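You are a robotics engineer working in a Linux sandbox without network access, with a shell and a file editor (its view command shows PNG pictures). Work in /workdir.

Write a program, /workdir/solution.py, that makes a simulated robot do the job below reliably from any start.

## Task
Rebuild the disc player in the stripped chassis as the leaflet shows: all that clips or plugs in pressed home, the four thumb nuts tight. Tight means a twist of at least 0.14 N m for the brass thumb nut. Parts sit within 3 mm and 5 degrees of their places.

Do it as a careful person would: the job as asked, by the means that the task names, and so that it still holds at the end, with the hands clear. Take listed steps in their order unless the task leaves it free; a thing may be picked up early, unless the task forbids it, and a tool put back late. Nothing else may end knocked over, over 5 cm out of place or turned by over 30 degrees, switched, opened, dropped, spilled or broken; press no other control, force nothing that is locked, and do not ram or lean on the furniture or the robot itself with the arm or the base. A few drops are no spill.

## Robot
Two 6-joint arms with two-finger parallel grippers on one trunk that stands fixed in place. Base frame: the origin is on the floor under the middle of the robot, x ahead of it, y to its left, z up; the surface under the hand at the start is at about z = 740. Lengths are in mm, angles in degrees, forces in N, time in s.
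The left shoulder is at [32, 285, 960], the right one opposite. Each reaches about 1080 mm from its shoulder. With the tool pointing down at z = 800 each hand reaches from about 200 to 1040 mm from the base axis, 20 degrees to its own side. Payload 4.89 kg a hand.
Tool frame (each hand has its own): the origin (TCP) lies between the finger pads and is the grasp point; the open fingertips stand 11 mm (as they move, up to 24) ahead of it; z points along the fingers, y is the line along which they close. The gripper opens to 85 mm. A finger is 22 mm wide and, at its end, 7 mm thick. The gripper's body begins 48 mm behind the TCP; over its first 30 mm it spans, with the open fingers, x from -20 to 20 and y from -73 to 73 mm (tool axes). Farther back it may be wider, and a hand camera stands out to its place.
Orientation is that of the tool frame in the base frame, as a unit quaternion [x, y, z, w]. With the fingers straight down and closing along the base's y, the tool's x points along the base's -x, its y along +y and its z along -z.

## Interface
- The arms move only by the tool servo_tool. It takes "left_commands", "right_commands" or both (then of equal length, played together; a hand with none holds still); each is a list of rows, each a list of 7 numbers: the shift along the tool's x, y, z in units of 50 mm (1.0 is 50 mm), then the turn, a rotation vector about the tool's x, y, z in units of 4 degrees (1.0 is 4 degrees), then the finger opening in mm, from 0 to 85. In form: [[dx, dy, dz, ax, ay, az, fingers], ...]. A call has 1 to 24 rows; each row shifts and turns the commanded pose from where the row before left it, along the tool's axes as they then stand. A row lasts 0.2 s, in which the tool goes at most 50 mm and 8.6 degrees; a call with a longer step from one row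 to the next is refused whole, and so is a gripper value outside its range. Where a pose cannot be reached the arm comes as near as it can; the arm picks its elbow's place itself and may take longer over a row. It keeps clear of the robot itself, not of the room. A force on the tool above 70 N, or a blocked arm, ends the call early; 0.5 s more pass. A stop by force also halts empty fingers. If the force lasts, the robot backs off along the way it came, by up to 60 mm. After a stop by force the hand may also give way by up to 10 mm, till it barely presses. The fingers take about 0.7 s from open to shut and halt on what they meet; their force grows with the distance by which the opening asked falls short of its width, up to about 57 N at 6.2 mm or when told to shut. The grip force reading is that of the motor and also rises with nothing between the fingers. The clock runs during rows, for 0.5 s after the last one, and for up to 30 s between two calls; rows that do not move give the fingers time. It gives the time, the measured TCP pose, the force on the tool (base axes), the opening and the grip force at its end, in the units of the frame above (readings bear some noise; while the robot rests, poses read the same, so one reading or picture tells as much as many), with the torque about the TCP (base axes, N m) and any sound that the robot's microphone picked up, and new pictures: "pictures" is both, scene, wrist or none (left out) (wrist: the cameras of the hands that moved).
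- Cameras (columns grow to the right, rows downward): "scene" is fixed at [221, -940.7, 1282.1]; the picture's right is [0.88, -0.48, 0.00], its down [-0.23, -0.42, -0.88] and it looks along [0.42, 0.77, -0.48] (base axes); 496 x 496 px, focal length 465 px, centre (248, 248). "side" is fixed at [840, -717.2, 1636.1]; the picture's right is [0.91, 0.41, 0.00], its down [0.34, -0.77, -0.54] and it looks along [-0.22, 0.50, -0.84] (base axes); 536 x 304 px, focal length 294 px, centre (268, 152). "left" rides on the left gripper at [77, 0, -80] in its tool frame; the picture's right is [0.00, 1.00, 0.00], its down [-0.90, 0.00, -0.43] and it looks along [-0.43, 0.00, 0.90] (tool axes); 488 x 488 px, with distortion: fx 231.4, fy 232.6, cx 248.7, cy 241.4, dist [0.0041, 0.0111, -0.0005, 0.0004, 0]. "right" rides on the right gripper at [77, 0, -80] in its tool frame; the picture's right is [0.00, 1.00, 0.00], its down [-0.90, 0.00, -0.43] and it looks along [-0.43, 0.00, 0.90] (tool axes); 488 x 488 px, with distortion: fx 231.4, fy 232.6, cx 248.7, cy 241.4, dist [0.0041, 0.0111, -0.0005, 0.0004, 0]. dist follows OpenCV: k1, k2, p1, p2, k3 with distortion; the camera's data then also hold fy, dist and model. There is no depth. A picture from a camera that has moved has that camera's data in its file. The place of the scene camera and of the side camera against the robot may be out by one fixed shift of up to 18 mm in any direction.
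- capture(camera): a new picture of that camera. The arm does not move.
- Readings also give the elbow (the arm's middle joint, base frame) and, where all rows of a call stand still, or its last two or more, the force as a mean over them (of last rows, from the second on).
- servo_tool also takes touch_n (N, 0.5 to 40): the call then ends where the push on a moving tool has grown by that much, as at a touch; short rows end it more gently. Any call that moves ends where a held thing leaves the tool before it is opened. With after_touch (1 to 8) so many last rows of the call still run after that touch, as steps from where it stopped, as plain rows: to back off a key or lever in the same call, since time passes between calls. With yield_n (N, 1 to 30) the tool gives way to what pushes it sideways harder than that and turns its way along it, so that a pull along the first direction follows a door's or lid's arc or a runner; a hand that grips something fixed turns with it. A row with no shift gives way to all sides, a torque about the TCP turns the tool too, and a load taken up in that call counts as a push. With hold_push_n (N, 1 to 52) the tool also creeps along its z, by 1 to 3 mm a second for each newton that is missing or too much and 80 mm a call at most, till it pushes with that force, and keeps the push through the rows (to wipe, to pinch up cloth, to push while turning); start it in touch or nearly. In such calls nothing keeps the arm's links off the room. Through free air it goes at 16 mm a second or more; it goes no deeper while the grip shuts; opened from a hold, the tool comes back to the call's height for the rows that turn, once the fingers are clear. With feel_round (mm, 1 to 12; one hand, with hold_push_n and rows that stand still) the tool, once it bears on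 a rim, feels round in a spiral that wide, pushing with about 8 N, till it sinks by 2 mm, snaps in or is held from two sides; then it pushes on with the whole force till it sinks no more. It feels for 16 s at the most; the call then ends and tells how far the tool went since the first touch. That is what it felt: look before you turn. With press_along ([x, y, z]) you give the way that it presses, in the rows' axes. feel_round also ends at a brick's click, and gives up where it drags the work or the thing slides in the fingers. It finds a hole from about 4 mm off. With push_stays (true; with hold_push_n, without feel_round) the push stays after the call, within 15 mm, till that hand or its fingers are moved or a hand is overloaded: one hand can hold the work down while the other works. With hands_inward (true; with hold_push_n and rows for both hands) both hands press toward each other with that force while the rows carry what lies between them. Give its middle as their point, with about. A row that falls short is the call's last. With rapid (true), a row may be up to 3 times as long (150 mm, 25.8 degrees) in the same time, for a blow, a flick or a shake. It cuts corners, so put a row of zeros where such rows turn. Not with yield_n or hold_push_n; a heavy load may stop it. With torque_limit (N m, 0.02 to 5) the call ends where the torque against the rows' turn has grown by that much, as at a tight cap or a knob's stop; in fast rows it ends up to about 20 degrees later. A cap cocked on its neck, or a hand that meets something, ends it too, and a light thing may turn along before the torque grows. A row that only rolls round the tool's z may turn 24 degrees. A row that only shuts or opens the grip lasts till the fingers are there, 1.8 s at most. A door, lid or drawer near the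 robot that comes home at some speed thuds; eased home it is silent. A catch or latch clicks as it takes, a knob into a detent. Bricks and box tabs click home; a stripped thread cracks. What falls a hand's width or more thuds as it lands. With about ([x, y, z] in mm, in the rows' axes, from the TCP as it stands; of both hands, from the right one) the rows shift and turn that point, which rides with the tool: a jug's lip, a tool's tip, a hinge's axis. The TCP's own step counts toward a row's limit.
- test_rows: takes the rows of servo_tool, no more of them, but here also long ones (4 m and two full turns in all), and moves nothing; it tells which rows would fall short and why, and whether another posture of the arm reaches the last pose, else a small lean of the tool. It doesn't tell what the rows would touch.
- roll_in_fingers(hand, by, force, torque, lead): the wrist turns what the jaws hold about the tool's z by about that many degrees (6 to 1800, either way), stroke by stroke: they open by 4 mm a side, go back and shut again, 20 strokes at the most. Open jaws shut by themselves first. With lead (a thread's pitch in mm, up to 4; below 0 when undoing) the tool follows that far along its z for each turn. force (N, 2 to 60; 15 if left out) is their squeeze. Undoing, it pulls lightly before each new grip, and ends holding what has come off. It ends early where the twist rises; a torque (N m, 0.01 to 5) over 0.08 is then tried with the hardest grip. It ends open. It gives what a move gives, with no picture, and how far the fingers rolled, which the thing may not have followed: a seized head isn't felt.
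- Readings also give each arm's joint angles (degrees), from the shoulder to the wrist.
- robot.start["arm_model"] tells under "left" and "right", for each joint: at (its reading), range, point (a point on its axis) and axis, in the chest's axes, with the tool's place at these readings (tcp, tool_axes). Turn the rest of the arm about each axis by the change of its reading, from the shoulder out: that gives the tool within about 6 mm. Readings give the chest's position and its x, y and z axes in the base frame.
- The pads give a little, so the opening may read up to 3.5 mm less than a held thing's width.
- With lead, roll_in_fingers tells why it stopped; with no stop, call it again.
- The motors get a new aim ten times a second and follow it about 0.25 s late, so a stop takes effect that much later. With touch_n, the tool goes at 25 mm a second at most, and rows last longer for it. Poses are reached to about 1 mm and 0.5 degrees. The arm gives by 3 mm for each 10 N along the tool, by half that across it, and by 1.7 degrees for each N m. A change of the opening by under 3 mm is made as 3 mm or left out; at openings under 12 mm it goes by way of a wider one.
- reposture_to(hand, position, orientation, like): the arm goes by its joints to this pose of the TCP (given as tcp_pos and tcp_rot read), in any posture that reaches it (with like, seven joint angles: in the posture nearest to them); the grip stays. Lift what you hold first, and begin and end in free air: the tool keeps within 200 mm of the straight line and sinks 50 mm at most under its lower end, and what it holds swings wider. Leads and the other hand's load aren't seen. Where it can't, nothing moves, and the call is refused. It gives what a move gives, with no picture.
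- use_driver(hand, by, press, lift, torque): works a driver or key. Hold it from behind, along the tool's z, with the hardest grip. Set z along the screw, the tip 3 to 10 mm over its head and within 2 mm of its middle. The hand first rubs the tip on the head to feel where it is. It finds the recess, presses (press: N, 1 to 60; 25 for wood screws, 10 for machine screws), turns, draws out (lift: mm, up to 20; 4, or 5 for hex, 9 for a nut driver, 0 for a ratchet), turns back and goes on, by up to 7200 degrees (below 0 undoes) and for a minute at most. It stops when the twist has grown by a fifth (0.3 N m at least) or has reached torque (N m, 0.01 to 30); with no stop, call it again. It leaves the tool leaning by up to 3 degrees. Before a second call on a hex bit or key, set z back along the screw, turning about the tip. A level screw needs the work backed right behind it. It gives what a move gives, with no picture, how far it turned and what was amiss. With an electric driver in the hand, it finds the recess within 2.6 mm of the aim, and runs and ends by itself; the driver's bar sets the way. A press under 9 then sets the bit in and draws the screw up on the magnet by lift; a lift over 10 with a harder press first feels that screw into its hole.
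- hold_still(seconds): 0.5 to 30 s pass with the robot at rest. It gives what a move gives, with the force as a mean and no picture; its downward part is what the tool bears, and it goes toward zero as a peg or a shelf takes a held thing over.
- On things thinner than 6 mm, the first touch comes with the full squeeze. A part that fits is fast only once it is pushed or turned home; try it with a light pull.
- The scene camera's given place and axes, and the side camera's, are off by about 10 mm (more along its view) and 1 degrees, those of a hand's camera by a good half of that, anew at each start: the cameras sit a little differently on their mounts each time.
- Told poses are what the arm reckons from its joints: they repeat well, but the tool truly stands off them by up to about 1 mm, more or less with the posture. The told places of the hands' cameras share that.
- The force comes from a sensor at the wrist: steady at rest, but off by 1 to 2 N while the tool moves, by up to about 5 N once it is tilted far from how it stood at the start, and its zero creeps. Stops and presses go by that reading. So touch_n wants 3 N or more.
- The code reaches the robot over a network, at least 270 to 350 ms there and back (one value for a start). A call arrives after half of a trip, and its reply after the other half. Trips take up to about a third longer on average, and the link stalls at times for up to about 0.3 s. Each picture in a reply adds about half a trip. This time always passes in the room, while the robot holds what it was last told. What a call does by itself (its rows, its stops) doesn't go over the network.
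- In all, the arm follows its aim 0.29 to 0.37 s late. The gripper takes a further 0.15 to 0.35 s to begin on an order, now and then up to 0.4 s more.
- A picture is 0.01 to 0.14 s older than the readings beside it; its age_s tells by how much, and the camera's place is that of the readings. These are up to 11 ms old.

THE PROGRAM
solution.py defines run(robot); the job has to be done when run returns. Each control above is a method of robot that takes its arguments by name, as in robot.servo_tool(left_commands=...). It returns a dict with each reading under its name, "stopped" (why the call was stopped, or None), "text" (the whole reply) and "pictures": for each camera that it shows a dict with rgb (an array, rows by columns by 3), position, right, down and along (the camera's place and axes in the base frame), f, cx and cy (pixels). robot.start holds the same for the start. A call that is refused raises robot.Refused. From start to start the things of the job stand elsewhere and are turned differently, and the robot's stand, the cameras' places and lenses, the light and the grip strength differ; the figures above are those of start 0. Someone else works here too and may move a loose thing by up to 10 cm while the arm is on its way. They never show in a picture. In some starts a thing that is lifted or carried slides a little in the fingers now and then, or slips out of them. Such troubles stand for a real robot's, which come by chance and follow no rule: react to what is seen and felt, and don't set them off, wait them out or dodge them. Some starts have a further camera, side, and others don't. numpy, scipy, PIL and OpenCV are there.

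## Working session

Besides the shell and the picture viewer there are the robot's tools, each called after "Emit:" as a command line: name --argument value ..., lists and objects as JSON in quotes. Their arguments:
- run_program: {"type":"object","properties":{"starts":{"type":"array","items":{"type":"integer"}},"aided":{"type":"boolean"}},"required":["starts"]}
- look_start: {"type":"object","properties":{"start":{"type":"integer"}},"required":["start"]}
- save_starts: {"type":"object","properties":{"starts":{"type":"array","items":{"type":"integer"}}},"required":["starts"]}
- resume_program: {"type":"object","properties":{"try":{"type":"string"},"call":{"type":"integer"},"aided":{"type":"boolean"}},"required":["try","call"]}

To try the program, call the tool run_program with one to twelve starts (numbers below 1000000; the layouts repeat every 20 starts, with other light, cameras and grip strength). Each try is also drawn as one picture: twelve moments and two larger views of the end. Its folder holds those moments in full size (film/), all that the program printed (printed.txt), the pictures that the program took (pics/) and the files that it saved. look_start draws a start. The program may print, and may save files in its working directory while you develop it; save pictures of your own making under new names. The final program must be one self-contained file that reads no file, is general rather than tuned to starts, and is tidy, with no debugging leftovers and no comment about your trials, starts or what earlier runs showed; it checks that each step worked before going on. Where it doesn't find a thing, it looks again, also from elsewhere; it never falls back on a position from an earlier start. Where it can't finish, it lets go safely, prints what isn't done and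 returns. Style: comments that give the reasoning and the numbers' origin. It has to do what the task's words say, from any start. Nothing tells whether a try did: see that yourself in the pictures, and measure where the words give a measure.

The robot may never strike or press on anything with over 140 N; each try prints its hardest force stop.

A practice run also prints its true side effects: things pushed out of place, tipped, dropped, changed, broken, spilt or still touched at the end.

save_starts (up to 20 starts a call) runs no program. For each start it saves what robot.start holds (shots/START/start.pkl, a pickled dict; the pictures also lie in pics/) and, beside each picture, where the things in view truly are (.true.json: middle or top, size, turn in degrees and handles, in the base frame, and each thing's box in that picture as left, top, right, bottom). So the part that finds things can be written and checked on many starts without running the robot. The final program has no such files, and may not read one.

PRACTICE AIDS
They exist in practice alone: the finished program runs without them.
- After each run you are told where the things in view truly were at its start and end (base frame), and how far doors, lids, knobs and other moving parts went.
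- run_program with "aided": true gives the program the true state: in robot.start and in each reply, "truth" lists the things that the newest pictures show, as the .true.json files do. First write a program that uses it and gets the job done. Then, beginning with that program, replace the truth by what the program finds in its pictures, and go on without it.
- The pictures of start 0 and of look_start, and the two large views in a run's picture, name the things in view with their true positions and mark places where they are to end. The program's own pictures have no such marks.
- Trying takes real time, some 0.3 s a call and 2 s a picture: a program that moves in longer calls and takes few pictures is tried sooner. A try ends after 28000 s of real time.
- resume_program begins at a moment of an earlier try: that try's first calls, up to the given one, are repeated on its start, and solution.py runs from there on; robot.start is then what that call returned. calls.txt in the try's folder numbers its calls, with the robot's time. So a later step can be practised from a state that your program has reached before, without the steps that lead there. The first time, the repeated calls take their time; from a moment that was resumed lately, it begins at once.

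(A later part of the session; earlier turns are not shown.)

```bash
cd /workdir && cat src/h_handling.py src/g_looking.py
```

```text
# ---------------------------------------------------------------------------------------------
# Taking parts up and putting them down
# ---------------------------------------------------------------------------------------------

STEEPEST = -np.cos(np.radians(62))  # the tool leans no farther from straight down
ACROSS = 240  # farther over the robot's middle, an arm would meet the other one


@dataclass(eq=False)
class Goal:
    place: np.ndarray
    cost: float
    kind: str  # "seat", "holder" or "mat"


@dataclass(eq=False)
class Plan:
    cost: float
    part: Part
    arm: Arm
    grip: Grip
    start: np.ndarray  # the part's pose, as the twin or spin that the grip is meant for
    opening: float  # of the fingers as they come down
    goal: Goal
    hold: object = None  # the part's pose in the tool, while it is held


def back(tool, distance):
    return tool @ shift(0, 0, -distance)


class Handling(Looking):
    def strain(self, arm, tool):
        """A cost for the arm's posture: a turned wrist, a stretched elbow, a reach across."""
        joints = arm.joints(tool)
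        if joints is None or arm.joints(back(tool, 45)) is None or arm.sign * tool[1, 3] < -ACROSS:
            return np.inf
        across_middle = -arm.sign * apply(inverse(self.room.frame), tool[:3, 3])[1]
        return ((joints[5] / 130) ** 2 + (max(0, 45 - joints[2]) / 25) ** 2
                + max(0, across_middle - 60) / 60 + (angle(tool[:3, 2], -Z) / 50) ** 2)

    def clears_ground(self, tool, opening):
        """The fingertips may brush the ground, but must miss the mat's edge."""
        return gap(moved(tool, 1.7 * Z), opening, [(GROUND, self.room.frame)], 1) >= 1

    def room_to_open(self, arm, tool, width, things, slacks):
        """The best opening for fingers that come to or leave this pose, and a cost for how
        tight it is there; each slack is a gap between a pad and the part."""
        best = np.inf, None
        if (not all(self.room.reaches(arm, back(tool, distance)) for distance in (30, 0))
                or gap(tool, width, things[1:], 0) < -1):
            return best
        for slack in slacks:
            opening = min(width + 2 * slack, 85)
            least = 4 if self.clears_ground(tool, opening) else 0
            for distance in (0, 12, 30):
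                least = gap(back(tool, distance), opening, things[1:], least) if least > 0 else least
            if least > 0:
                best = min(best, (2 / (least + 0.5) + 2 / slack - 0.7, opening))
            if least >= 4:
                break
        return best

    def plan(self, part, goals, shunned=(), shallower=0):
        """The cheapest way to take a part up and let it go at one of the goals, or None.
        Tool poses like the shunned ones have failed before, and cost more."""
        kind, things, best = part.kind, self.room.things(but=[part]), None
        starts, ways = kind.spun(part.place, 15, self.room.frame[:3, 0]), []
        for grip in (replace(grip, tool=back(grip.tool, shallower)) for grip in kind.grips):
            wanted = [goal for goal in goals if (grip.seats or goal.kind != "seat")
                      and (goal.place @ grip.tool)[2, 2] < STEEPEST]
            upright = [start for start in starts if wanted and (start @ grip.tool)[2, 2] < STEEPEST
                       and all(self.clears_ground(start @ grip.tool, grip.width + more) for more in (0, 5))]
            for arm in self.arms.values():
                takes = [(self.strain(arm, start @ grip.tool) + grip.cost, start) for start in upright]
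                takes = [(cost + sum(2 * (apart(start @ grip.tool, each)[1] < 20) for each in shunned), start)
                         for cost, start in takes if cost < np.inf]
                ends = sorted(((goal.cost + self.strain(arm, goal.place @ grip.tool), goal)
                               for goal in wanted if takes), key=first)
                ways += [(cost + ends[0][0], cost, arm, grip, start, ends) for cost, start in takes]
        leaving = {}
        for bound, cost, arm, grip, start, ends in sorted(ways, key=first):
            if bound >= (best.cost if best else np.inf):
                break
            tight, opening = self.room_to_open(arm, start @ grip.tool, grip.width, things, (6, 4, 2.5))
            for end, goal in ends:
                if cost + tight + end >= (best.cost if best else np.inf):
                    break
                if (arm, grip, goal) not in leaving:
                    tool = moved(goal.place @ grip.tool, grip.short * Z)
                    leaving[arm, grip, goal] = self.room_to_open(arm, tool, grip.width, things, (2,))[0]
                total = cost + tight + end + leaving[arm, grip, goal]
                if total < (best.cost if best else np.inf):
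                    best = Plan(total, part, arm, grip, start, opening, goal)
        return best

    def resting_places(self, part):
        """Goals for a part that cannot go from where it lies to its seat: upright, which for
        the tuner is in its holder, or failing that any way up on a free piece of the mat."""
        kind, goals = part.kind, []
        if kind.solid is TUNER:
            goals += [Goal(self.room.frame @ TUNER_HOLDER @ each, 0, "holder") for each in (LEVEL, HALF_TURN)]
        for side, (k, (rest, _)) in itertools.product(self.arms, enumerate(kind.rests)):
            if k or kind.solid not in (TUNER, DISPLAY):  # these two cannot stand by themselves
                lying = rest @ pose(-kind.solid.centre)
                lying = moved(lying, -Z * kind.solid.bottom(lying))
                spot = pose(self.room.free_spot(side, but=[part]))
                goals += [Goal(spot @ turn(Z, yaw) @ each, 6 if k else 0, "mat") for yaw in range(0, 360, 30)
                          for each in (kind.spun(lying, 90) if k else [lying])]
        return goals

    def close_views(self, arm, tool):
        """Two views of a grip's place, taken with the hand turned as for the grip: the arm's own
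        errors are then the same in the pictures as in the grip."""
        things, views = self.room.things(), []
        for offsets in ([(-60, 0, -55), (0, 55, -50), (0, -55, -50), (-30, 0, -70), (0, 0, -80)],
                        [(0, 0, -30), (0, 0, -40)]):
            for spot, jaw in ((tool @ shift(*offset), jaw) for jaw in (85, 45) for offset in offsets):
                if self.room.free(arm, spot, jaw, things, 5) and self.room.route(arm, arm.aim, spot, jaw, things):
                    self.travel(arm, spot, jaw, look=True)
                    views.append(arm.view())
                    break
        if not views:
            raise Trouble("there is no place to look from")
        return views

    def close_look(self, plan):
        """Measures the part's pose from near by. Tells whether the plan still suits it."""
        part, kind = plan.part, plan.part.kind
        views = self.close_views(plan.arm, plan.start @ plan.grip.tool)
        others, lean = self.room.things(but=[part])[1:], min(4, 150 / kind.solid.extent)
        tries = []
        for k, place in enumerate(kind.mistakes(part.place)):
            for reach in (12, 5):
                freedom = leeway(upright_at(kind.solid, place), (1.5, 1.5, 1), [lean] * 3)
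                place, worth = fit(kind.solid, place, views, freedom, others, reach)
            tries.append((worth + 0.3 * likeness(kind.solid, place, views, others) - 0.04 * bool(k), worth, place))
        score, worth, place = max(tries, key=first)
        if score < 0.3:
            raise Lost("it is not where it was")
        # Two views give a small part's height and lean less well than the surface under it does.
        # Laid flat, a fit loses up to 0.07 of its worth; over 0.12 if the part really leans.
        flat = kind.settled(place, self.room.frame[2, 3])
        if flat is not None:
            freedom = leeway(upright_at(kind.solid, flat), (1, 1, 0.15), (0.05, 0.05, lean))
            flat, flat_worth = fit(kind.solid, flat, views, freedom, others, 6)
            place = flat if flat_worth > worth - 0.09 else place
        distance, degrees = kind.apart(place, part.place)
        part.place = place
        plan.start = kind.nearest(part.place, plan.start)
        return distance < 4 and degrees < 10

    def take(self, plan):
        """Comes down on the part, shuts the fingers and lifts it."""
        arm, grip = plan.arm, plan.grip
        tool = plan.start @ grip.tool
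        arm.move([back(tool, 25)], plan.opening, rest=2)
        if not arm.move([tool], stride=5, touch_n=6) and apart(arm.tool, tool)[0] > 2.5:
            raise Lost("the fingers met something")
        arm.settle(tool, (1.2, 1.2, 0.7))
        hold = inverse(arm.tool) @ plan.start
        arm.move([], 0, rest=3)
        # The pads give by up to 3.5 mm, and a damper by 3 mm more.
        if not max(grip.width - 6.5, 1.5) < arm.opening < grip.width + 1.5:
            arm.move([], plan.opening, rest=1)
            raise Lost("the fingers did not close on it")
        # The pads draw the part to the middle between them.
        plan.hold = shift(0, -(hold @ grip.tool)[1, 3], 0) @ hold
        if not arm.move([moved(arm.aim, 20 * Z)], stride=5, touch_n=25):
            raise Trouble("it does not come free")

    def see_held(self, plan, view):
        """Corrects the held part's pose in the tool by a picture. It may sit as it was gripped,
        have sagged and turned between the pads, or have slid any way between them. One view
        tells little about distance, so a wider guess has to fit clearly better."""
        solid, place, tries = plan.part.kind.solid, view.tool @ plan.hold, []
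        pinch = inverse(plan.hold) @ shift(0, 0, fingertip(plan.arm.opening) - 5)
        sag = leeway(pinch, (0.15, 0.15, 0.15), (0.1, 3, 0.5))
        sag[:3, 2] = 3 * place[2, :3]
        for freedom, reach, doubt in ((leeway(pinch, (0.15, 0.15, 0.15), (0.1, 0.3, 0.5)), 6, 0), (sag, 24, 0.05),
                                      (leeway(pinch, (2, 0.2, 3), (0.2, 5, 0.7)), 28, 0.11)):
            found, worth = fit(solid, place, [view], freedom, (), reach)
            if not doubt or worth > 0.33:  # a squeezed damper fits no guess well
                tries.append((worth - doubt, found))
        plan.hold = inverse(view.tool) @ max(tries, key=first)[1]

    def bring_over(self, plan, place, height):
        """Carries the part to a height over a pose. Returns a view from there."""
        self.travel(plan.arm, moved(place, height * Z) @ inverse(plan.hold),
                    load=(plan.part.kind.solid, plan.hold), but=[plan.part], look=True)
        view = plan.arm.view()
        self.see_held(plan, view)
        return view

    def put_down(self, plan, place, short):
        """Sets the part down at a pose; the fingers may meet the ground short of it."""
        arm = plan.arm
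        self.bring_over(plan, place, short + 30)
        arm.move([moved(place, (short + 12) * Z) @ inverse(plan.hold)], stride=5, touch_n=6)
        arm.lower(18, 4)
        plan.part.place = place
        self.let_go(plan)

    def let_go(self, plan):
        plan.arm.move([], plan.grip.width + 4.5, rest=2)
        plan.hold = None
        plan.arm.move([back(plan.arm.aim, 30)], stride=10, look=True)
# ---------------------------------------------------------------------------------------------
# Looking round: the chassis, the cameras' seats and the loose parts
# ---------------------------------------------------------------------------------------------

# Where loose parts are looked for, in the player's frame: left of the chassis, right, behind.
AREAS = {1: ((-340, 130), (300, 530)), -1: ((-340, -530), (300, -130)), 0: ((90, -280), (240, 320))}


class Looking:
    def __init__(self, robot):
        self.robot, self.room = robot, Workplace()
        self.arms = {arm.sign: arm for arm in (Arm(robot, "left"), Arm(robot, "right"))}
        self.active = None

    def travel(self, arm, goal, jaw=None, load=None, but=(), look=False):
        """Takes an arm to a pose through free air. Only one arm at a time is over the bench."""
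        if self.active not in (None, arm):
            self.park(self.active)
        self.active = arm
        opening = arm.opening if jaw is None else jaw
        way = self.room.route(arm, arm.aim, goal, min(opening, 85), self.room.things(but), load)
        if way is None:
            raise Trouble("no free way for the arm")
        if load:  # it comes down by feel, since things may have been moved
            arrived = arm.move(way[:-1], stride=30) and arm.move([goal], stride=5, rest=1, look=look, touch_n=12)
        else:
            arrived = arm.move(way, jaw, rest=1, look=look)
        if not arrived:
            raise Trouble("the arm was stopped on its way")

    def park(self, arm):
        self.active = None
        self.travel(arm, shift(400, arm.sign * 330, 1000) @ DOWN)
        self.active = None

    def look_from(self, arm, camera, yaw=0, tilt=12, jaw=85):
        """A view with the camera at or near this point of the player's frame, or None.

        The camera looks 25 degrees toward the fingers, so a tool tilted by 12 degrees sees what
        lies under it best; where that is too far out, the tool leans the other way."""
        frame, things = self.room.frame, self.room.things()
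        options = itertools.product((0, -12, -24, -36), (0, -30, -60, -90, 30), (0, -30, -60, -90))
        for lean, dx, dy in sorted(options, key=lambda each: np.hypot(*each[1:]) - 2 * each[0]):
            tool = frame @ turn(Z, yaw) @ turn(Y, tilt + lean) @ DOWN
            spot = apply(frame, np.add(camera, (dx, arm.sign * dy, 0)))
            tool = moved(tool, spot - (tool @ arm.eye.on_tool)[:3, 3])
            if self.room.free(arm, tool, jaw, things, 8) and self.room.route(arm, arm.aim, tool, 85, things):
                self.travel(arm, tool, jaw, look=True)
                return arm.view()
        return None

    def get_bearings(self, arm):
        """Finds the chassis and corrects the arm's camera by it. Returns the views taken."""
        views = [View(self.robot.start["pictures"][arm.side], arm.eye, self.robot.start[arm.side + "_opening"])]
        for x, y in ((590, 60), (500, 0), (680, 0), (590, 200)):
            self.travel(arm, shift(x, arm.sign * y, 1040) @ DOWN, 85, look=True)
            views.append(arm.view())
            find_fingers(arm.eye, views[-2:])
            frame, worth = find_chassis(views[-1:])
            if worth > 0.24:  # a chassis scores over 0.3
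                break
        else:
            raise Trouble("the chassis was not found")
        self.room.frame = self.room.chassis = frame
        for camera, yaw, tilt, jaw in (((-90, 20), 0, 0, 60), ((-20, 160), -75, 0, 25),
                                       ((0, -30), 75, 0, 85), ((-140, 120), 0, -12, 85)):
            views.append(self.look_from(arm, (camera[0], arm.sign * camera[1], 200), arm.sign * yaw, tilt, jaw))
        views = [view for view in views[1:] if view]
        self.room.frame = self.room.chassis = calibrate(arm.eye, views, frame)[0]
        find_cast(arm.eye, views, self.room.frame)
        return views

    def sweep(self, arm, height=220, offset=0):
        """Views that show each spot on an arm's side of the bench from two places or more."""
        stations = [(-240, 270), (-100, 270), (40, 270), (110, 120 + 40 * arm.sign), (180, 270),
                    (180, 400), (40, 400), (-100, 400), (-240, 400)]
        views = [self.look_from(arm, (x + offset, arm.sign * (y - offset), height)) for x, y in stations]
        return [view for view in views if view]

    def find(self, parts, views, area):
        """Looks for these parts in an area of the player's frame, and notes those that show."""
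        room = self.room
        relief = Relief(views, room.frame, area, [(CHASSIS, room.chassis), (LEAFLET, room.frame @ room.leaflet)])
        for kind in KINDS.values():
            wanted = [part for part in parts if part.kind is kind and part.place is None]
            things = [each for each in room.things() if each[0] not in (GROUND, FURNITURE)]
            for part, place in zip(wanted, search(kind, len(wanted), relief, views, things) if wanted else ()):
                part.place = place

    def look_round(self, parts, spot):
        """Looks for these parts within 130 mm of a point: a thing is moved by 100 mm at most."""
        x, y, _ = apply(inverse(self.room.frame), spot)
        arm = self.arms[1 if y > 0 else -1]
        views = [self.look_from(arm, (x + dx, y + dy, 200)) for dx, dy in ((-70, -60), (-70, 60), (50, 60), (50, -60))]
        self.find(parts, [view for view in views if view], ((x - 130, y - 130), (x + 130, y + 130)))

    def look_again(self, parts, height):
        """Looks for these parts all over the bench, from other places than the survey's."""
        for side, arm in self.arms.items():
            if any(part.place is None for part in parts):
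                self.find(parts, self.sweep(arm, height, 35), AREAS[side])
        for y in (130, -90):
            if any(part.place is None for part in parts):
                self.look_round(parts, apply(self.room.frame, (130, y, 0)))

    def survey(self):
        self.park(self.arms[-1])
        over, swept = [], {}
        for side, arm in self.arms.items():
            over += self.get_bearings(arm)
            swept[side] = self.sweep(arm)
        room = self.room
        swept[0] = over + [view for side in self.arms for view in swept[side]
                           if apply(inverse(room.frame), view.camera[:3, 3]) @ (1, -side / 2, 0) > -130]
        worth, leaflet = find_leaflet(swept[0], room.frame)
        if worth > 0.4:
            room.leaflet = inverse(room.frame) @ leaflet
        for side in (0, 1, -1):
            self.find([part for part in room.parts if part.kind.side == side], swept[side], AREAS[side])
        for side in (1, -1):
            if any(part.place is None for part in room.parts):
                self.find(room.parts, swept[side], AREAS[side])
```

```bash
cd /workdir && cat src/d_search.py src/b_models.py
```

```text
# ---------------------------------------------------------------------------------------------
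# Searching: where on the bench do several pictures agree with a part's outline and colours?
# ---------------------------------------------------------------------------------------------

# Each material's usual tone (see View.tones) and its spread, measured under many lights.
TONES = {
    "mat": ((0, 0.01, 0), (0.25, 0.08, 0.04)), "wood": ((0, 0.81, 0.06), (0.3, 0.16, 0.05)),
    "green": ((-0.5, 0.28, 0.33), (0.35, 0.2, 0.17)), "brown": ((-0.35, 1.1, 0), (0.35, 0.4, 0.07)),
    "yellow": ((0, 1.17, 0.29), (0.4, 0.35, 0.12)), "brass": ((-0.35, 1.45, 0.28), (0.45, 0.45, 0.15)),
    "blue": ((-0.45, -0.5, -0.03), (0.35, 0.22, 0.06)), "black": ((-0.75, 0.25, -0.05), (0.35, 0.14, 0.06)),
    "glass": ((-1.1, 0.25, 0.05), (0.45, 0.4, 0.15)), "metal": ((0.05, 0.4, -0.01), (0.4, 0.25, 0.06)),
    "steel": ((0.15, 0.25, 0), (0.35, 0.12, 0.05)), "white": ((0.35, 0.4, 0), (0.25, 0.17, 0.05)),
    "red": ((-0.8, 1.1, -0.36), (0.45, 0.4, 0.15)), "hole": ((-1.2, 0.3, 0), (0.6, 0.7, 0.15)),
}


def tone_match(tones, material):
    """From -1, where a tone is that of the bare mat or bench, to 1 for the material's."""
    def likelihood(name):
        mean, width = np.float32(TONES[name])
        return (1 + (((tones - mean) / width) ** 2).sum(-1) / 4) ** -3.5 / width.prod()

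    own = likelihood(material)
    return 2 * own / (own + likelihood("mat") + likelihood("wood") + 1.5) - 1


def surface(solid, eye, count, margin=0):
    """Rays from an eye into the solid's box: the points they hit and the material there, and
    the points in the box that the other rays were aimed at."""
    aims = solid.centre + (solid.size + 2 * margin) * np.random.default_rng(0).uniform(-0.5, 0.5, (count, 3))
    depth, piece, _ = solid.cast(eye, unit(aims - eye))
    hit = np.isfinite(depth)
    return eye + unit(aims - eye)[hit] * depth[hit, None], solid.material[piece[hit]], aims[~hit]


def likeness(solid, place, views, things):
    """How well the pictures show the solid's colours at this pose and not round it, -1 to 1.
    Small patches count for more than their share: it is they that tell a part's ends apart."""
    found, around = {}, []
    for view in views:
        local, hiders = inverse(view.camera) @ place, view.hiders(things)
        points, material, beside = surface(solid, inverse(local)[:3, 3], 700, 5)
        seen, beside = apply(local, points), apply(local, beside)
        shown = view.shows(seen, hiders)
        for name in set(material[shown]) & set(TONES):
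            found.setdefault(name, []).extend(tone_match(view.tones(seen[shown & (material == name)]), name))
        beside = beside[view.shows(beside, hiders)]
        if len(beside) and found:
            around.extend(tone_match(view.tones(beside), max(found, key=lambda name: len(found[name]))))
    if not found:
        return 0.0
    own = np.average([np.mean(each) for each in found.values()], weights=[len(each) ** 0.5 for each in found.values()])
    return own - (np.mean(np.maximum(around, 0)) if around else 0)


class Relief:
    """Edges and colours at each cell of a grid over the bench, level by level, as the mean of
    all views that see the cell. What really lies at a level agrees between views; the rest
    smears out. area holds the grid's corners in the frame, whose z is the mat's top."""

    LEVEL, SIDES, RIM = 4, 12, 40  # mm between levels; directions of edges; spare cells all round

    def __init__(self, views, frame, area, things, cell=2):
        self.frame, self.corner, self.cell, self.cache = frame, np.array(area[0], float), cell, {}
        self.size = tuple(((np.array(area[1]) - area[0]) // cell).astype(int).tolist())
        self.cells = np.dstack(np.meshgrid(*map(np.arange, self.size))) * cell + self.corner
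        self.maps = [self.flatten(view, things) for view in views]

    def flatten(self, view, things):
        """A view laid out on the mat's plane: edge direction (doubled, so that its sign drops
        out), tones, and whether the pixel is of use. Also the camera's place over that plane."""
        camera = inverse(self.frame) @ view.camera
        x, y = (start + self.cell * np.arange(-self.RIM, count + self.RIM, 0.5)
                for start, count in zip(self.corner, self.size))
        seen = apply(inverse(camera), np.dstack([*np.meshgrid(x, y), np.zeros((len(y), len(x)))]))
        pixels = view.project(seen)
        usable = sample(view.bare(things), pixels / view.COARSE) * view.inside(pixels, 2) * (seen[..., 2] > 30)
        tones = view.tones(seen)
        gx, gy = (cv2.Sobel(tones, cv2.CV_32F, k, 1 - k) / 8 for k in (1, 0))
        edge = np.dstack([(gx * gx - gy * gy).sum(2), 2 * (gx * gy).sum(2)])
        strength = np.sqrt(np.linalg.norm(edge, axis=2, keepdims=True)) + 1e-6
        edge = cv2.GaussianBlur(edge / (strength * (strength + 0.06)), (0, 0), 1.0)
        layers = np.dstack([edge, tones, np.ones_like(usable)]) * usable[..., None]
        return np.ascontiguousarray(layers[::2, ::2], np.float32), camera[:3, 3]

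    def layer(self, level, what):
        """The evidence, in hundredths, for a material or an edge's direction (a number) at a level."""
        if level not in self.cache:
            stack = []
            for layers, eye in self.maps:
                # A higher plane's picture is the mat's, shrunk toward the point under the camera.
                scale, foot = eye[2] / max(eye[2] - level * self.LEVEL, 1), (eye[:2] - self.corner) / self.cell
                stack.append(cv2.warpAffine(layers, np.c_[scale * np.eye(2), foot * (1 - scale) + self.RIM],
                                            self.size, flags=cv2.INTER_LINEAR | cv2.WARP_INVERSE_MAP))
            stack = np.array(stack)
            total, whole = stack.sum(0), stack[..., 5:] > 0.99
            tones, count = np.sort(np.where(whole, stack[..., 2:5], 9), axis=0), whole.sum(0)[None]
            median = (np.take_along_axis(tones, np.maximum(count - 1, 0) // 2, 0)  # leaves glare out
                      + np.take_along_axis(tones, count // 2, 0))[0] / 2
            self.cache[level] = total[..., :2] / (total[..., 5:] + 0.5), median, count[0, ..., 0] > 0
        if (level, what) not in self.cache:
            edge, tones, seen = self.cache[level]
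            if what in TONES:
                found = tone_match(tones, what) * seen
            else:
                phase = 2 * np.pi * what / self.SIDES
                found = edge @ np.float32([-np.cos(phase), -np.sin(phase)])
            self.cache[level, what] = np.rint(100 * found).astype(np.int16)
        return self.cache[level, what]

    def free(self, things):
        """The cells over which none of these things lies."""
        spots = apply(self.frame, np.insert(self.cells, 2, 15, axis=2)).reshape(-1, 3)
        eye = apply(self.frame, (0, 0, 1e5))
        return np.isinf(first_hit(things, eye, unit(spots - eye))).reshape(self.cells.shape[:2])

    def matches(self, solid, rest, period, stances, count):
        """The best poses of a solid that rests so, as (score, pose); it looks the same again
        after turning by period degrees. Each stance is a lean, the height of the solid's lowest
        point, and a mask of the cells where it may lie like that."""
        rest = rest @ pose(-solid.centre)
        points, tangents, patches, materials = template(solid, rest)
        spots, hull = np.vstack([points, patches]), apply(rest, solid.creases(3)[0])
        steps = int(np.radians(period) * np.linalg.norm(spots[:, :2], axis=1).max() / self.cell / 1.3)
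        (width, height), found = self.size, []
        for lean, base, mask in stances:
            left, top, columns, rows = cv2.boundingRect(mask.astype(np.uint8))
            for yaw in np.linspace(0, period, max(steps, 1), endpoint=False) if rows else ():
                turned = lean @ turn(Z, yaw)
                turned[2, 3] = base - (hull @ turned[2, :3]).min()
                cells = np.rint(apply(turned, spots) / (self.cell, self.cell, self.LEVEL)) + (left, top, 0)
                sides = np.rint(np.arctan2(tangents @ turned[1, :3], tangents @ turned[0, :3]) / np.pi * self.SIDES)
                score = np.where(mask[top:top + rows, left:left + columns], 0, -15000).astype(np.int16)
                for (i, j, level), what in zip(cells.astype(int).tolist(), (sides % self.SIDES).tolist() + materials):
                    if -columns < i < width and -rows < j < height:
                        source = self.layer(level, what)[max(j, 0):j + rows, max(i, 0):i + columns]
                        score[max(-j, 0):, max(-i, 0):][:source.shape[0], :source.shape[1]] += source
                for _ in range(count):
                    _, best, _, (i, j) = cv2.minMaxLoc(score)
                    found.append((best / 100 / len(points),
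                                  self.frame @ shift(*self.cells[top + j, left + i], 0) @ turned @ rest))
                    cv2.circle(score, (i, j), int(12 / self.cell), -15000, -1)
        return found


def template(solid, rest):
    """What shows from straight above: edge points with their tangents, and patches of colour."""
    random, eye = np.random.default_rng(0), apply(inverse(rest), (0.1, 0.2, 2000))
    points, tangents = solid.outline(eye, 1.5)
    few = np.resize(random.permutation(len(points)), 100)
    patches, material, _ = surface(solid, eye, 1500)
    groups = [np.flatnonzero(material == name) for name in TONES]
    shares = np.sqrt([len(group) for group in groups])
    some = np.concatenate([group[:round(22 * share / shares.sum())] for group, share in zip(groups, shares)])
    return (apply(rest, points[few]), tangents[few] @ rest[:3, :3].T,
            apply(rest, patches[some]), material[some].tolist())


def best_views(views, solid, place, things, count):
    """The views that show most of the solid, and largest."""
    spots = apply(place, solid.centre + solid.size * np.random.default_rng(0).uniform(-0.4, 0.4, (24, 3)))
    ranked = []
    for view in views:
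        seen = apply(inverse(view.camera), spots)
        ranked.append(view.shows(seen, view.hiders(things)).mean() / np.linalg.norm(seen.mean(0)))
    return [views[k] for k in np.argsort(ranked)[::-1][:count] if ranked[k] > 0.3 * max(ranked)]


def upright_at(solid, place):
    """A frame at the solid's middle with the base's axes, as seen from the solid's own."""
    return inverse(place) @ pose(apply(place, solid.centre))


def examine(kind, place, views, things):
    """Fits a rough pose to the views. Returns how much it then looks like the part, and the pose."""
    views, lean = best_views(views, kind.solid, place, things, 5), min(10, 400 / kind.solid.extent)
    for _ in range(2):
        freedom = leeway(upright_at(kind.solid, place), (2, 2, 2), (lean, lean, lean / 2))
        place, worth = fit(kind.solid, place, views, freedom, things, reach=9)
    return worth + 0.3 * likeness(kind.solid, place, views, things), place


def candidates(kind, relief, things, count):
    """Rough poses of a kind of part: a list for each of count spots, the likeliest first."""
    free, solid = relief.free(things), kind.solid
    stances = [(LEVEL, base, free) for base in kind.bases]
    for (axis, end), degrees in itertools.product(np.ndindex(2, 2), kind.leans):
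        # Across the mat's edge a part leans down to the bench.
        outward = (2 * end - 1) * (relief.cells[..., axis] - MAT[end, axis])
        stances.append((turn(np.cross(Z, np.eye(3)[axis]), (2 * end - 1) * degrees), -MAT_THICKNESS,
                        free & (outward > -4) & (outward < min(solid.extent, 30) + 2)))
    found = []
    for rotation, period in kind.rests:
        found += relief.matches(solid, rotation, period, stances, min(count, 7))
    found.sort(key=lambda each: -each[0])
    spots, middles = [], np.zeros((0, 3))
    for score, place in found[:1500]:
        gaps = np.linalg.norm(middles - apply(place, solid.centre), axis=1)
        if not len(gaps) or gaps.min() > max(12, 0.6 * solid.extent):
            if len(spots) < count and score > 0.1:
                spots.append([(score, place)])
                middles = np.vstack([middles, apply(place, solid.centre)])
        else:
            spot = spots[gaps.argmin()]
            if len(spot) < 4 and score > 0.75 * spot[0][0] and all(kind.apart(place, other)[1] > 22 for _, other in spot):
                spot.append((score, place))
    return [[place for _, place in spot] for spot in spots]


def search(kind, count, relief, views, things):
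    """Up to count poses at which the views show a part of this kind, the likeliest first.
    In surveys, parts score 0.3 to 0.85 and what merely resembles them 0.3 at most."""
    found = []
    for k, spot in enumerate(candidates(kind, relief, [each for each in things if each[0] is not HOLDERS], count + 8)):
        if k > count and sum(score > 0.36 for score, _ in found) >= count:
            break
        score, place = max((examine(kind, place, views, things) for place in spot), key=first)
        if kind.spin is Z and score > 0.15 and (score < 0.42 or angle(place[:3, 2], Z) > 10):
            score, place = max([(score, place)] + [examine(kind, each, views, things)
                                                   for each in kind.tumbled(place)], key=first)
        if score > 0.27 and all(kind.apart(place, other)[0] > 10 for _, other in found):
            found.append((score, place))
    return [place for _, place in sorted(found, key=first, reverse=True)[:count]]


def find_chassis(views):
    """The chassis's rough pose, its open side toward the robot. Its mat lies on the bench."""
    relief = Relief(views, shift(0, 0, BENCH + MAT_THICKNESS), ((320, -440), (1000, 440)), [], cell=4)
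    anywhere = [(LEVEL, CHASSIS.low[:, 2].min(), np.ones(relief.cells.shape[:2], bool))]
    tries = [relief.matches(CHASSIS, turn(Z, yaw), 0, anywhere, 1)[0] for yaw in np.arange(-12, 13, 1.5)]
    place = max(tries, key=first)[1]
    for reach in (10, 6):
        place, worth = fit(CHASSIS, place, views, leeway(LEVEL, (4, 4, 0.3), (0.01, 0.01, 1)), reach=reach)
    return place, worth
# ---------------------------------------------------------------------------------------------
# The hand, the workplace and the parts. Sizes that the task does not give were measured in
# the hand cameras' pictures, to about 0.3 mm.
# ---------------------------------------------------------------------------------------------

def fingertip(opening):
    """How far the fingertips stand ahead of the TCP: 11 mm when open, and more as their
    57.5 mm links swing in."""
    return np.sqrt(57.5 ** 2 - (opening / 2 - 5.7) ** 2) - 33


def pads(opening):
    """The finger pads, true enough to measure by: rubber on a pale core, with round corners."""
    face, tip, pieces = opening / 2, fingertip(opening), []
    for material, span in (("rubber", (face, face + 1.3)), ("core", (face + 1.3, face + 6.5))):
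        pieces += (box(material, (-11, 11), span, (tip - 37.5, tip - 4.5))
                   + box(material, (-6.5, 6.5), span, (tip - 37.5, tip))
                   + mirrored(rod(material, (6.5, tip - 4.5), 9, span, axis=1), axis=0))
    return Solid(mirrored(pieces))


@functools.cache
def hand(opening):
    """The room that the hand takes up, in the tool frame; opening in whole millimetres."""
    face, tip = opening / 2, fingertip(opening)
    finger = (box("", (-11, 11), (face, face + 7), (tip - 38, tip))
              + box("", (-8, 8), (face + 7, face + 13), (tip - 40, tip - 4))
              + box("", (-15, 15), (face, face + 31), (tip - 60, tip - 39))
              + box("", (-20, 20), (0, face + 31), (-70, -47))
              + box("", (-20, 20), (0, 60 + opening / 6), (-105, min(tip - 75, -55))))
    return Solid(mirrored(finger) + rod("", (0, 0), 78, (-200, -84))
                 + box("", (-58, -30), (-20, 20), (-127, -76))  # connector
                 + box("", (30, 70), (-7, 7), (-127, -97))  # the camera's stalk
                 + box("", (63, 100), (-15, 15), (-118, -76)))  # the camera


# The player's frame: origin on the mat under the middle of the chassis, x toward the rear
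# wall, y toward the mains board. Each part's own frame lies as the part does in the player.
BENCH, MAT_THICKNESS, FLOOR = 740, 8, 15
DECKS = FLOOR, 24.5, 34  # where a dropped part may lie in the chassis: floor, boards, drive
MAT = np.array([[-115, -440], [205, 440]])
STUDS = [(64, 64), (64, -48), (-48, 64), (-48, -48)]


def peg(centre, diameter, base, shoulder, top):
    """A post with a snap peg on it."""
    return rod("white", centre, diameter, (base, shoulder)) + rod("white", centre, 3.5, (shoulder, top))


CHASSIS = Solid(
    box("steel", (-100, 100), across(361), (11.5, FLOOR))
    + mirrored(box("steel", (-100, 100), (178.1, 180.5), (FLOOR, 59))
               + box("steel", (-100, -96.7), (169, 178.1), (FLOOR, 45.3))  # the panel's ribs
               + box("steel", (-85.6, -82), (169, 178.1), (FLOOR, 45.3)))
    + box("steel", (97.6, 100), (-180.5, 122.5), (FLOOR, 59))  # the rear wall and its notch
    + box("steel", (97.6, 100), (122.5, 153.7), (FLOOR, 28.8))
    + box("steel", (97.6, 100), (153.7, 180.5), (FLOOR, 59))
    + sum((peg(centre, 8, FLOOR, 22.5, 29) for centre in
           [*itertools.product((-46, 50), (-91, -165)), *itertools.product((-50, 52), (111, 165))]), [])
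    + sum((rod("metal", centre, 5, (FLOOR, 44)) for centre in STUDS), [])
    + sum((box("black", x, y, (FLOOR, 35.4)) for x in ((-74.5, -71.25), (-68.75, -65.5))
           for y in ((-73, -62), (-170, -159))), []))  # the display's guides

# The workplace is furnished round the chassis: mat, bench, wall, shelf, the foam holders that
# the parts come in, and the leaflet on its stand, which is an A3 sheet that leans back.
GROUND = Solid(box("mat", *MAT.T, (-MAT_THICKNESS, 0))
               + box("wood", (-385, 420), (-900, 550), (-60, -MAT_THICKNESS)))
FURNITURE = Solid(box("", (415, 600), (-900, 900), (-60, 900)) + box("", (-1100, -96), (622, 900), (-60, 900)))
SHEET = Solid(box("paper", (0, 0.3), across(420), (0, 297)))
LEAFLET = Solid(box("paper", (-1, 12), across(422), (-6, 300)) + box("paper", (12, 150), across(422), (-6, 200)))
LEAFLET_PLACE = shift(220, 0, -3) @ turn(Y, 30)
TUNER_HOLDER = shift(85.5, -312, 8)
HOLDERS = Solid(
    box("pink", (67, 104), (-316, -308), (0, 8))  # for the tuner
    + sum((box("pink", x, y, (0, 20)) for x in ((144, 152), (154, 162))  # the display
           for y in ((-420, -410), (-334, -324))), [])
    + sum((box("pink", x, y, (0, 12)) for x in ((143.7, 151.7), (162.3, 170.3))  # the panel
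           for y in ((-100, -80), (160, 180))), [])
    + sum((box("pink", x, y, (0, top)) for x, top in (((172, 176.5), 13), ((176.5, 183.5), 8), ((183.5, 188), 13))
           for y in ((275.5, 280.5), (299.5, 304.5))), []))  # and the fuse


def eyelets(xs, y):
    return mirrored(sum((spot("pad", (x, y), 8.8, 1.6) + spot("hole", (x, y), 4.5, 1.6) for x in xs), []))


DECODER = Solid(
    box("green", across(130), across(88), (0, 1.6)) + eyelets((-58, 38), 37)
    + rod("navy", (0, 0), 20, (1.6, 27.6)) + spot("metal", (0, 0), 15.3, 27.6)  # capacitor
    + box("black", (-50, -26), (-11, 15), (1.6, 4.6))  # chip
    + peg((-38, 24), 7, 1.6, 4.4, 11.3) + peg((-38, -20), 7, 1.6, 4.4, 11.3)
    + box("black", (-12, 24.7), (-34.9, -27.1), (1.6, 9.3))  # the tuner's socket
    + box("black", (50.3, 63.3), (-28, 36), (1.6, 15.7)))  # jacks
MAINS = Solid(
    box("brown", across(130), across(68), (0, 1.6)) + eyelets((-58, 44), 27)
    + box("yellow", (-9.8, 17.6), across(25.6), (1.6, 27))  # transformer
    + box("black", (-1, 9), across(26.2), (1.6, 27.3))
    + rod("black", (47, 0), 19.5, (1.6, 21.6)) + spot("metal", (47, 0), 15, 21.6)  # capacitor
    + mirrored(box("metal", (-44.7, -35.3), (10.4, 17.2), (1.6, 13.4))))  # fuse clips
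SWITCH = Solid(
    mirrored(box("black", (1.7, 5.25), across(37.8), (0, 27.8)), axis=0)  # flanges
    + box("black", across(10.5), across(30), (0, 27.8))
    + box("black", (-19.6, -5.25), across(23.6), (0, 23.6))
    + box("red", (5.25, 7.4), across(15.8), (8, 21)))
FUSE = Solid(rod("white", (0, 0), 5.6, (-10, 10), axis=1) + mirrored(rod("metal", (0, 0), 5.9, (10, 16), axis=1)))
TUNER = Solid(
    box("metal", across(42), across(11.6), (0, 26.6))
    + box("metal", (-15, 3), across(2), (-6.6, 0)) + box("metal", (8.5, 15.5), across(2), (-6.6, 0))
    + rod("brass", (0, 18), 7.7, (21, 30), axis=0))
COOLER = Solid(
    box("metal", across(28), across(54), (0, 2.8)) + mirrored(spot("hole", (0, 22), 4.5, 2.8))
    + sum((box("metal", across(28), 4.75 * k + np.array(across(1.5)), (2.8, 21)) for k in range(-3, 4)), []))
DAMPER = Solid(rod("blue", (0, 0), 15.6, (0.2, 11.8)) + rod("hole", (0, 0), 4.8, (0.18, 11.82)))
DRIVE = Solid(
    box("black", across(136), across(136), (0, 7))
    + mirrored(mirrored(spot("hole", (56, 56), 6, 7)), axis=0)
    + rod("black", (0, 0), 23.7, (7, 17)) + rod("black", (0, 0), 28.3, (17, 21))  # motor, turntable
    + rod("brass", (0, 0), 12, (21, 23)) + rod("white", (-34, 30), 27, (7, 8.2))  # hub, gear
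    + box("metal", (26, 52), across(26), (7, 14)) + box("metal", (-68, -64), across(75.4), (7, 14.7))
    + mirrored(rod("black", (0, 62), 9.8, (7, 23.5)) + rod("black", (0, 62), 3.5, (23.5, 31))))
NUT = Solid(rod("brass", (0, 0), 19.2, (3.5, 12.7)) + rod("brass", (0, 0), 11.5, (0, 3.5))
            + rod("hole", (0, 0), 5, (-0.02, 12.72)))
BRIDGE = Solid(
    box("black", across(23.6), across(138), (0, 4)) + mirrored(spot("hole", (0, 62), 4.6, 4))
    + mirrored(box("black", (9.6, 11.8), across(107.5), (4, 8)), axis=0)
    + rod("black", (0, 0), 31.8, (4, 14)) + spot("white", (0, 0), 21.7, 14) + spot("black", (0, 0), 5.8, 14))
DISPLAY = Solid(box("blue", across(1.6), across(100), (0, 36)) + box("glass", (-8.6, -0.8), across(71.6), (12, 32.3)))
PANEL = Solid(
    box("black", across(10), across(355), (0, 46))
    + box("slot", (-5.02, -4.5), (-53.6, 69.6), (24.4, 35.6)) + box("slot", (-5.02, -4.5), (-157, -75), (15.3, 37))
    + sum((rod("button", (y, 24.3), 10.5, (-5.02, -4.5), axis=0) for y in (93, 106, 119, 146)), []))
```

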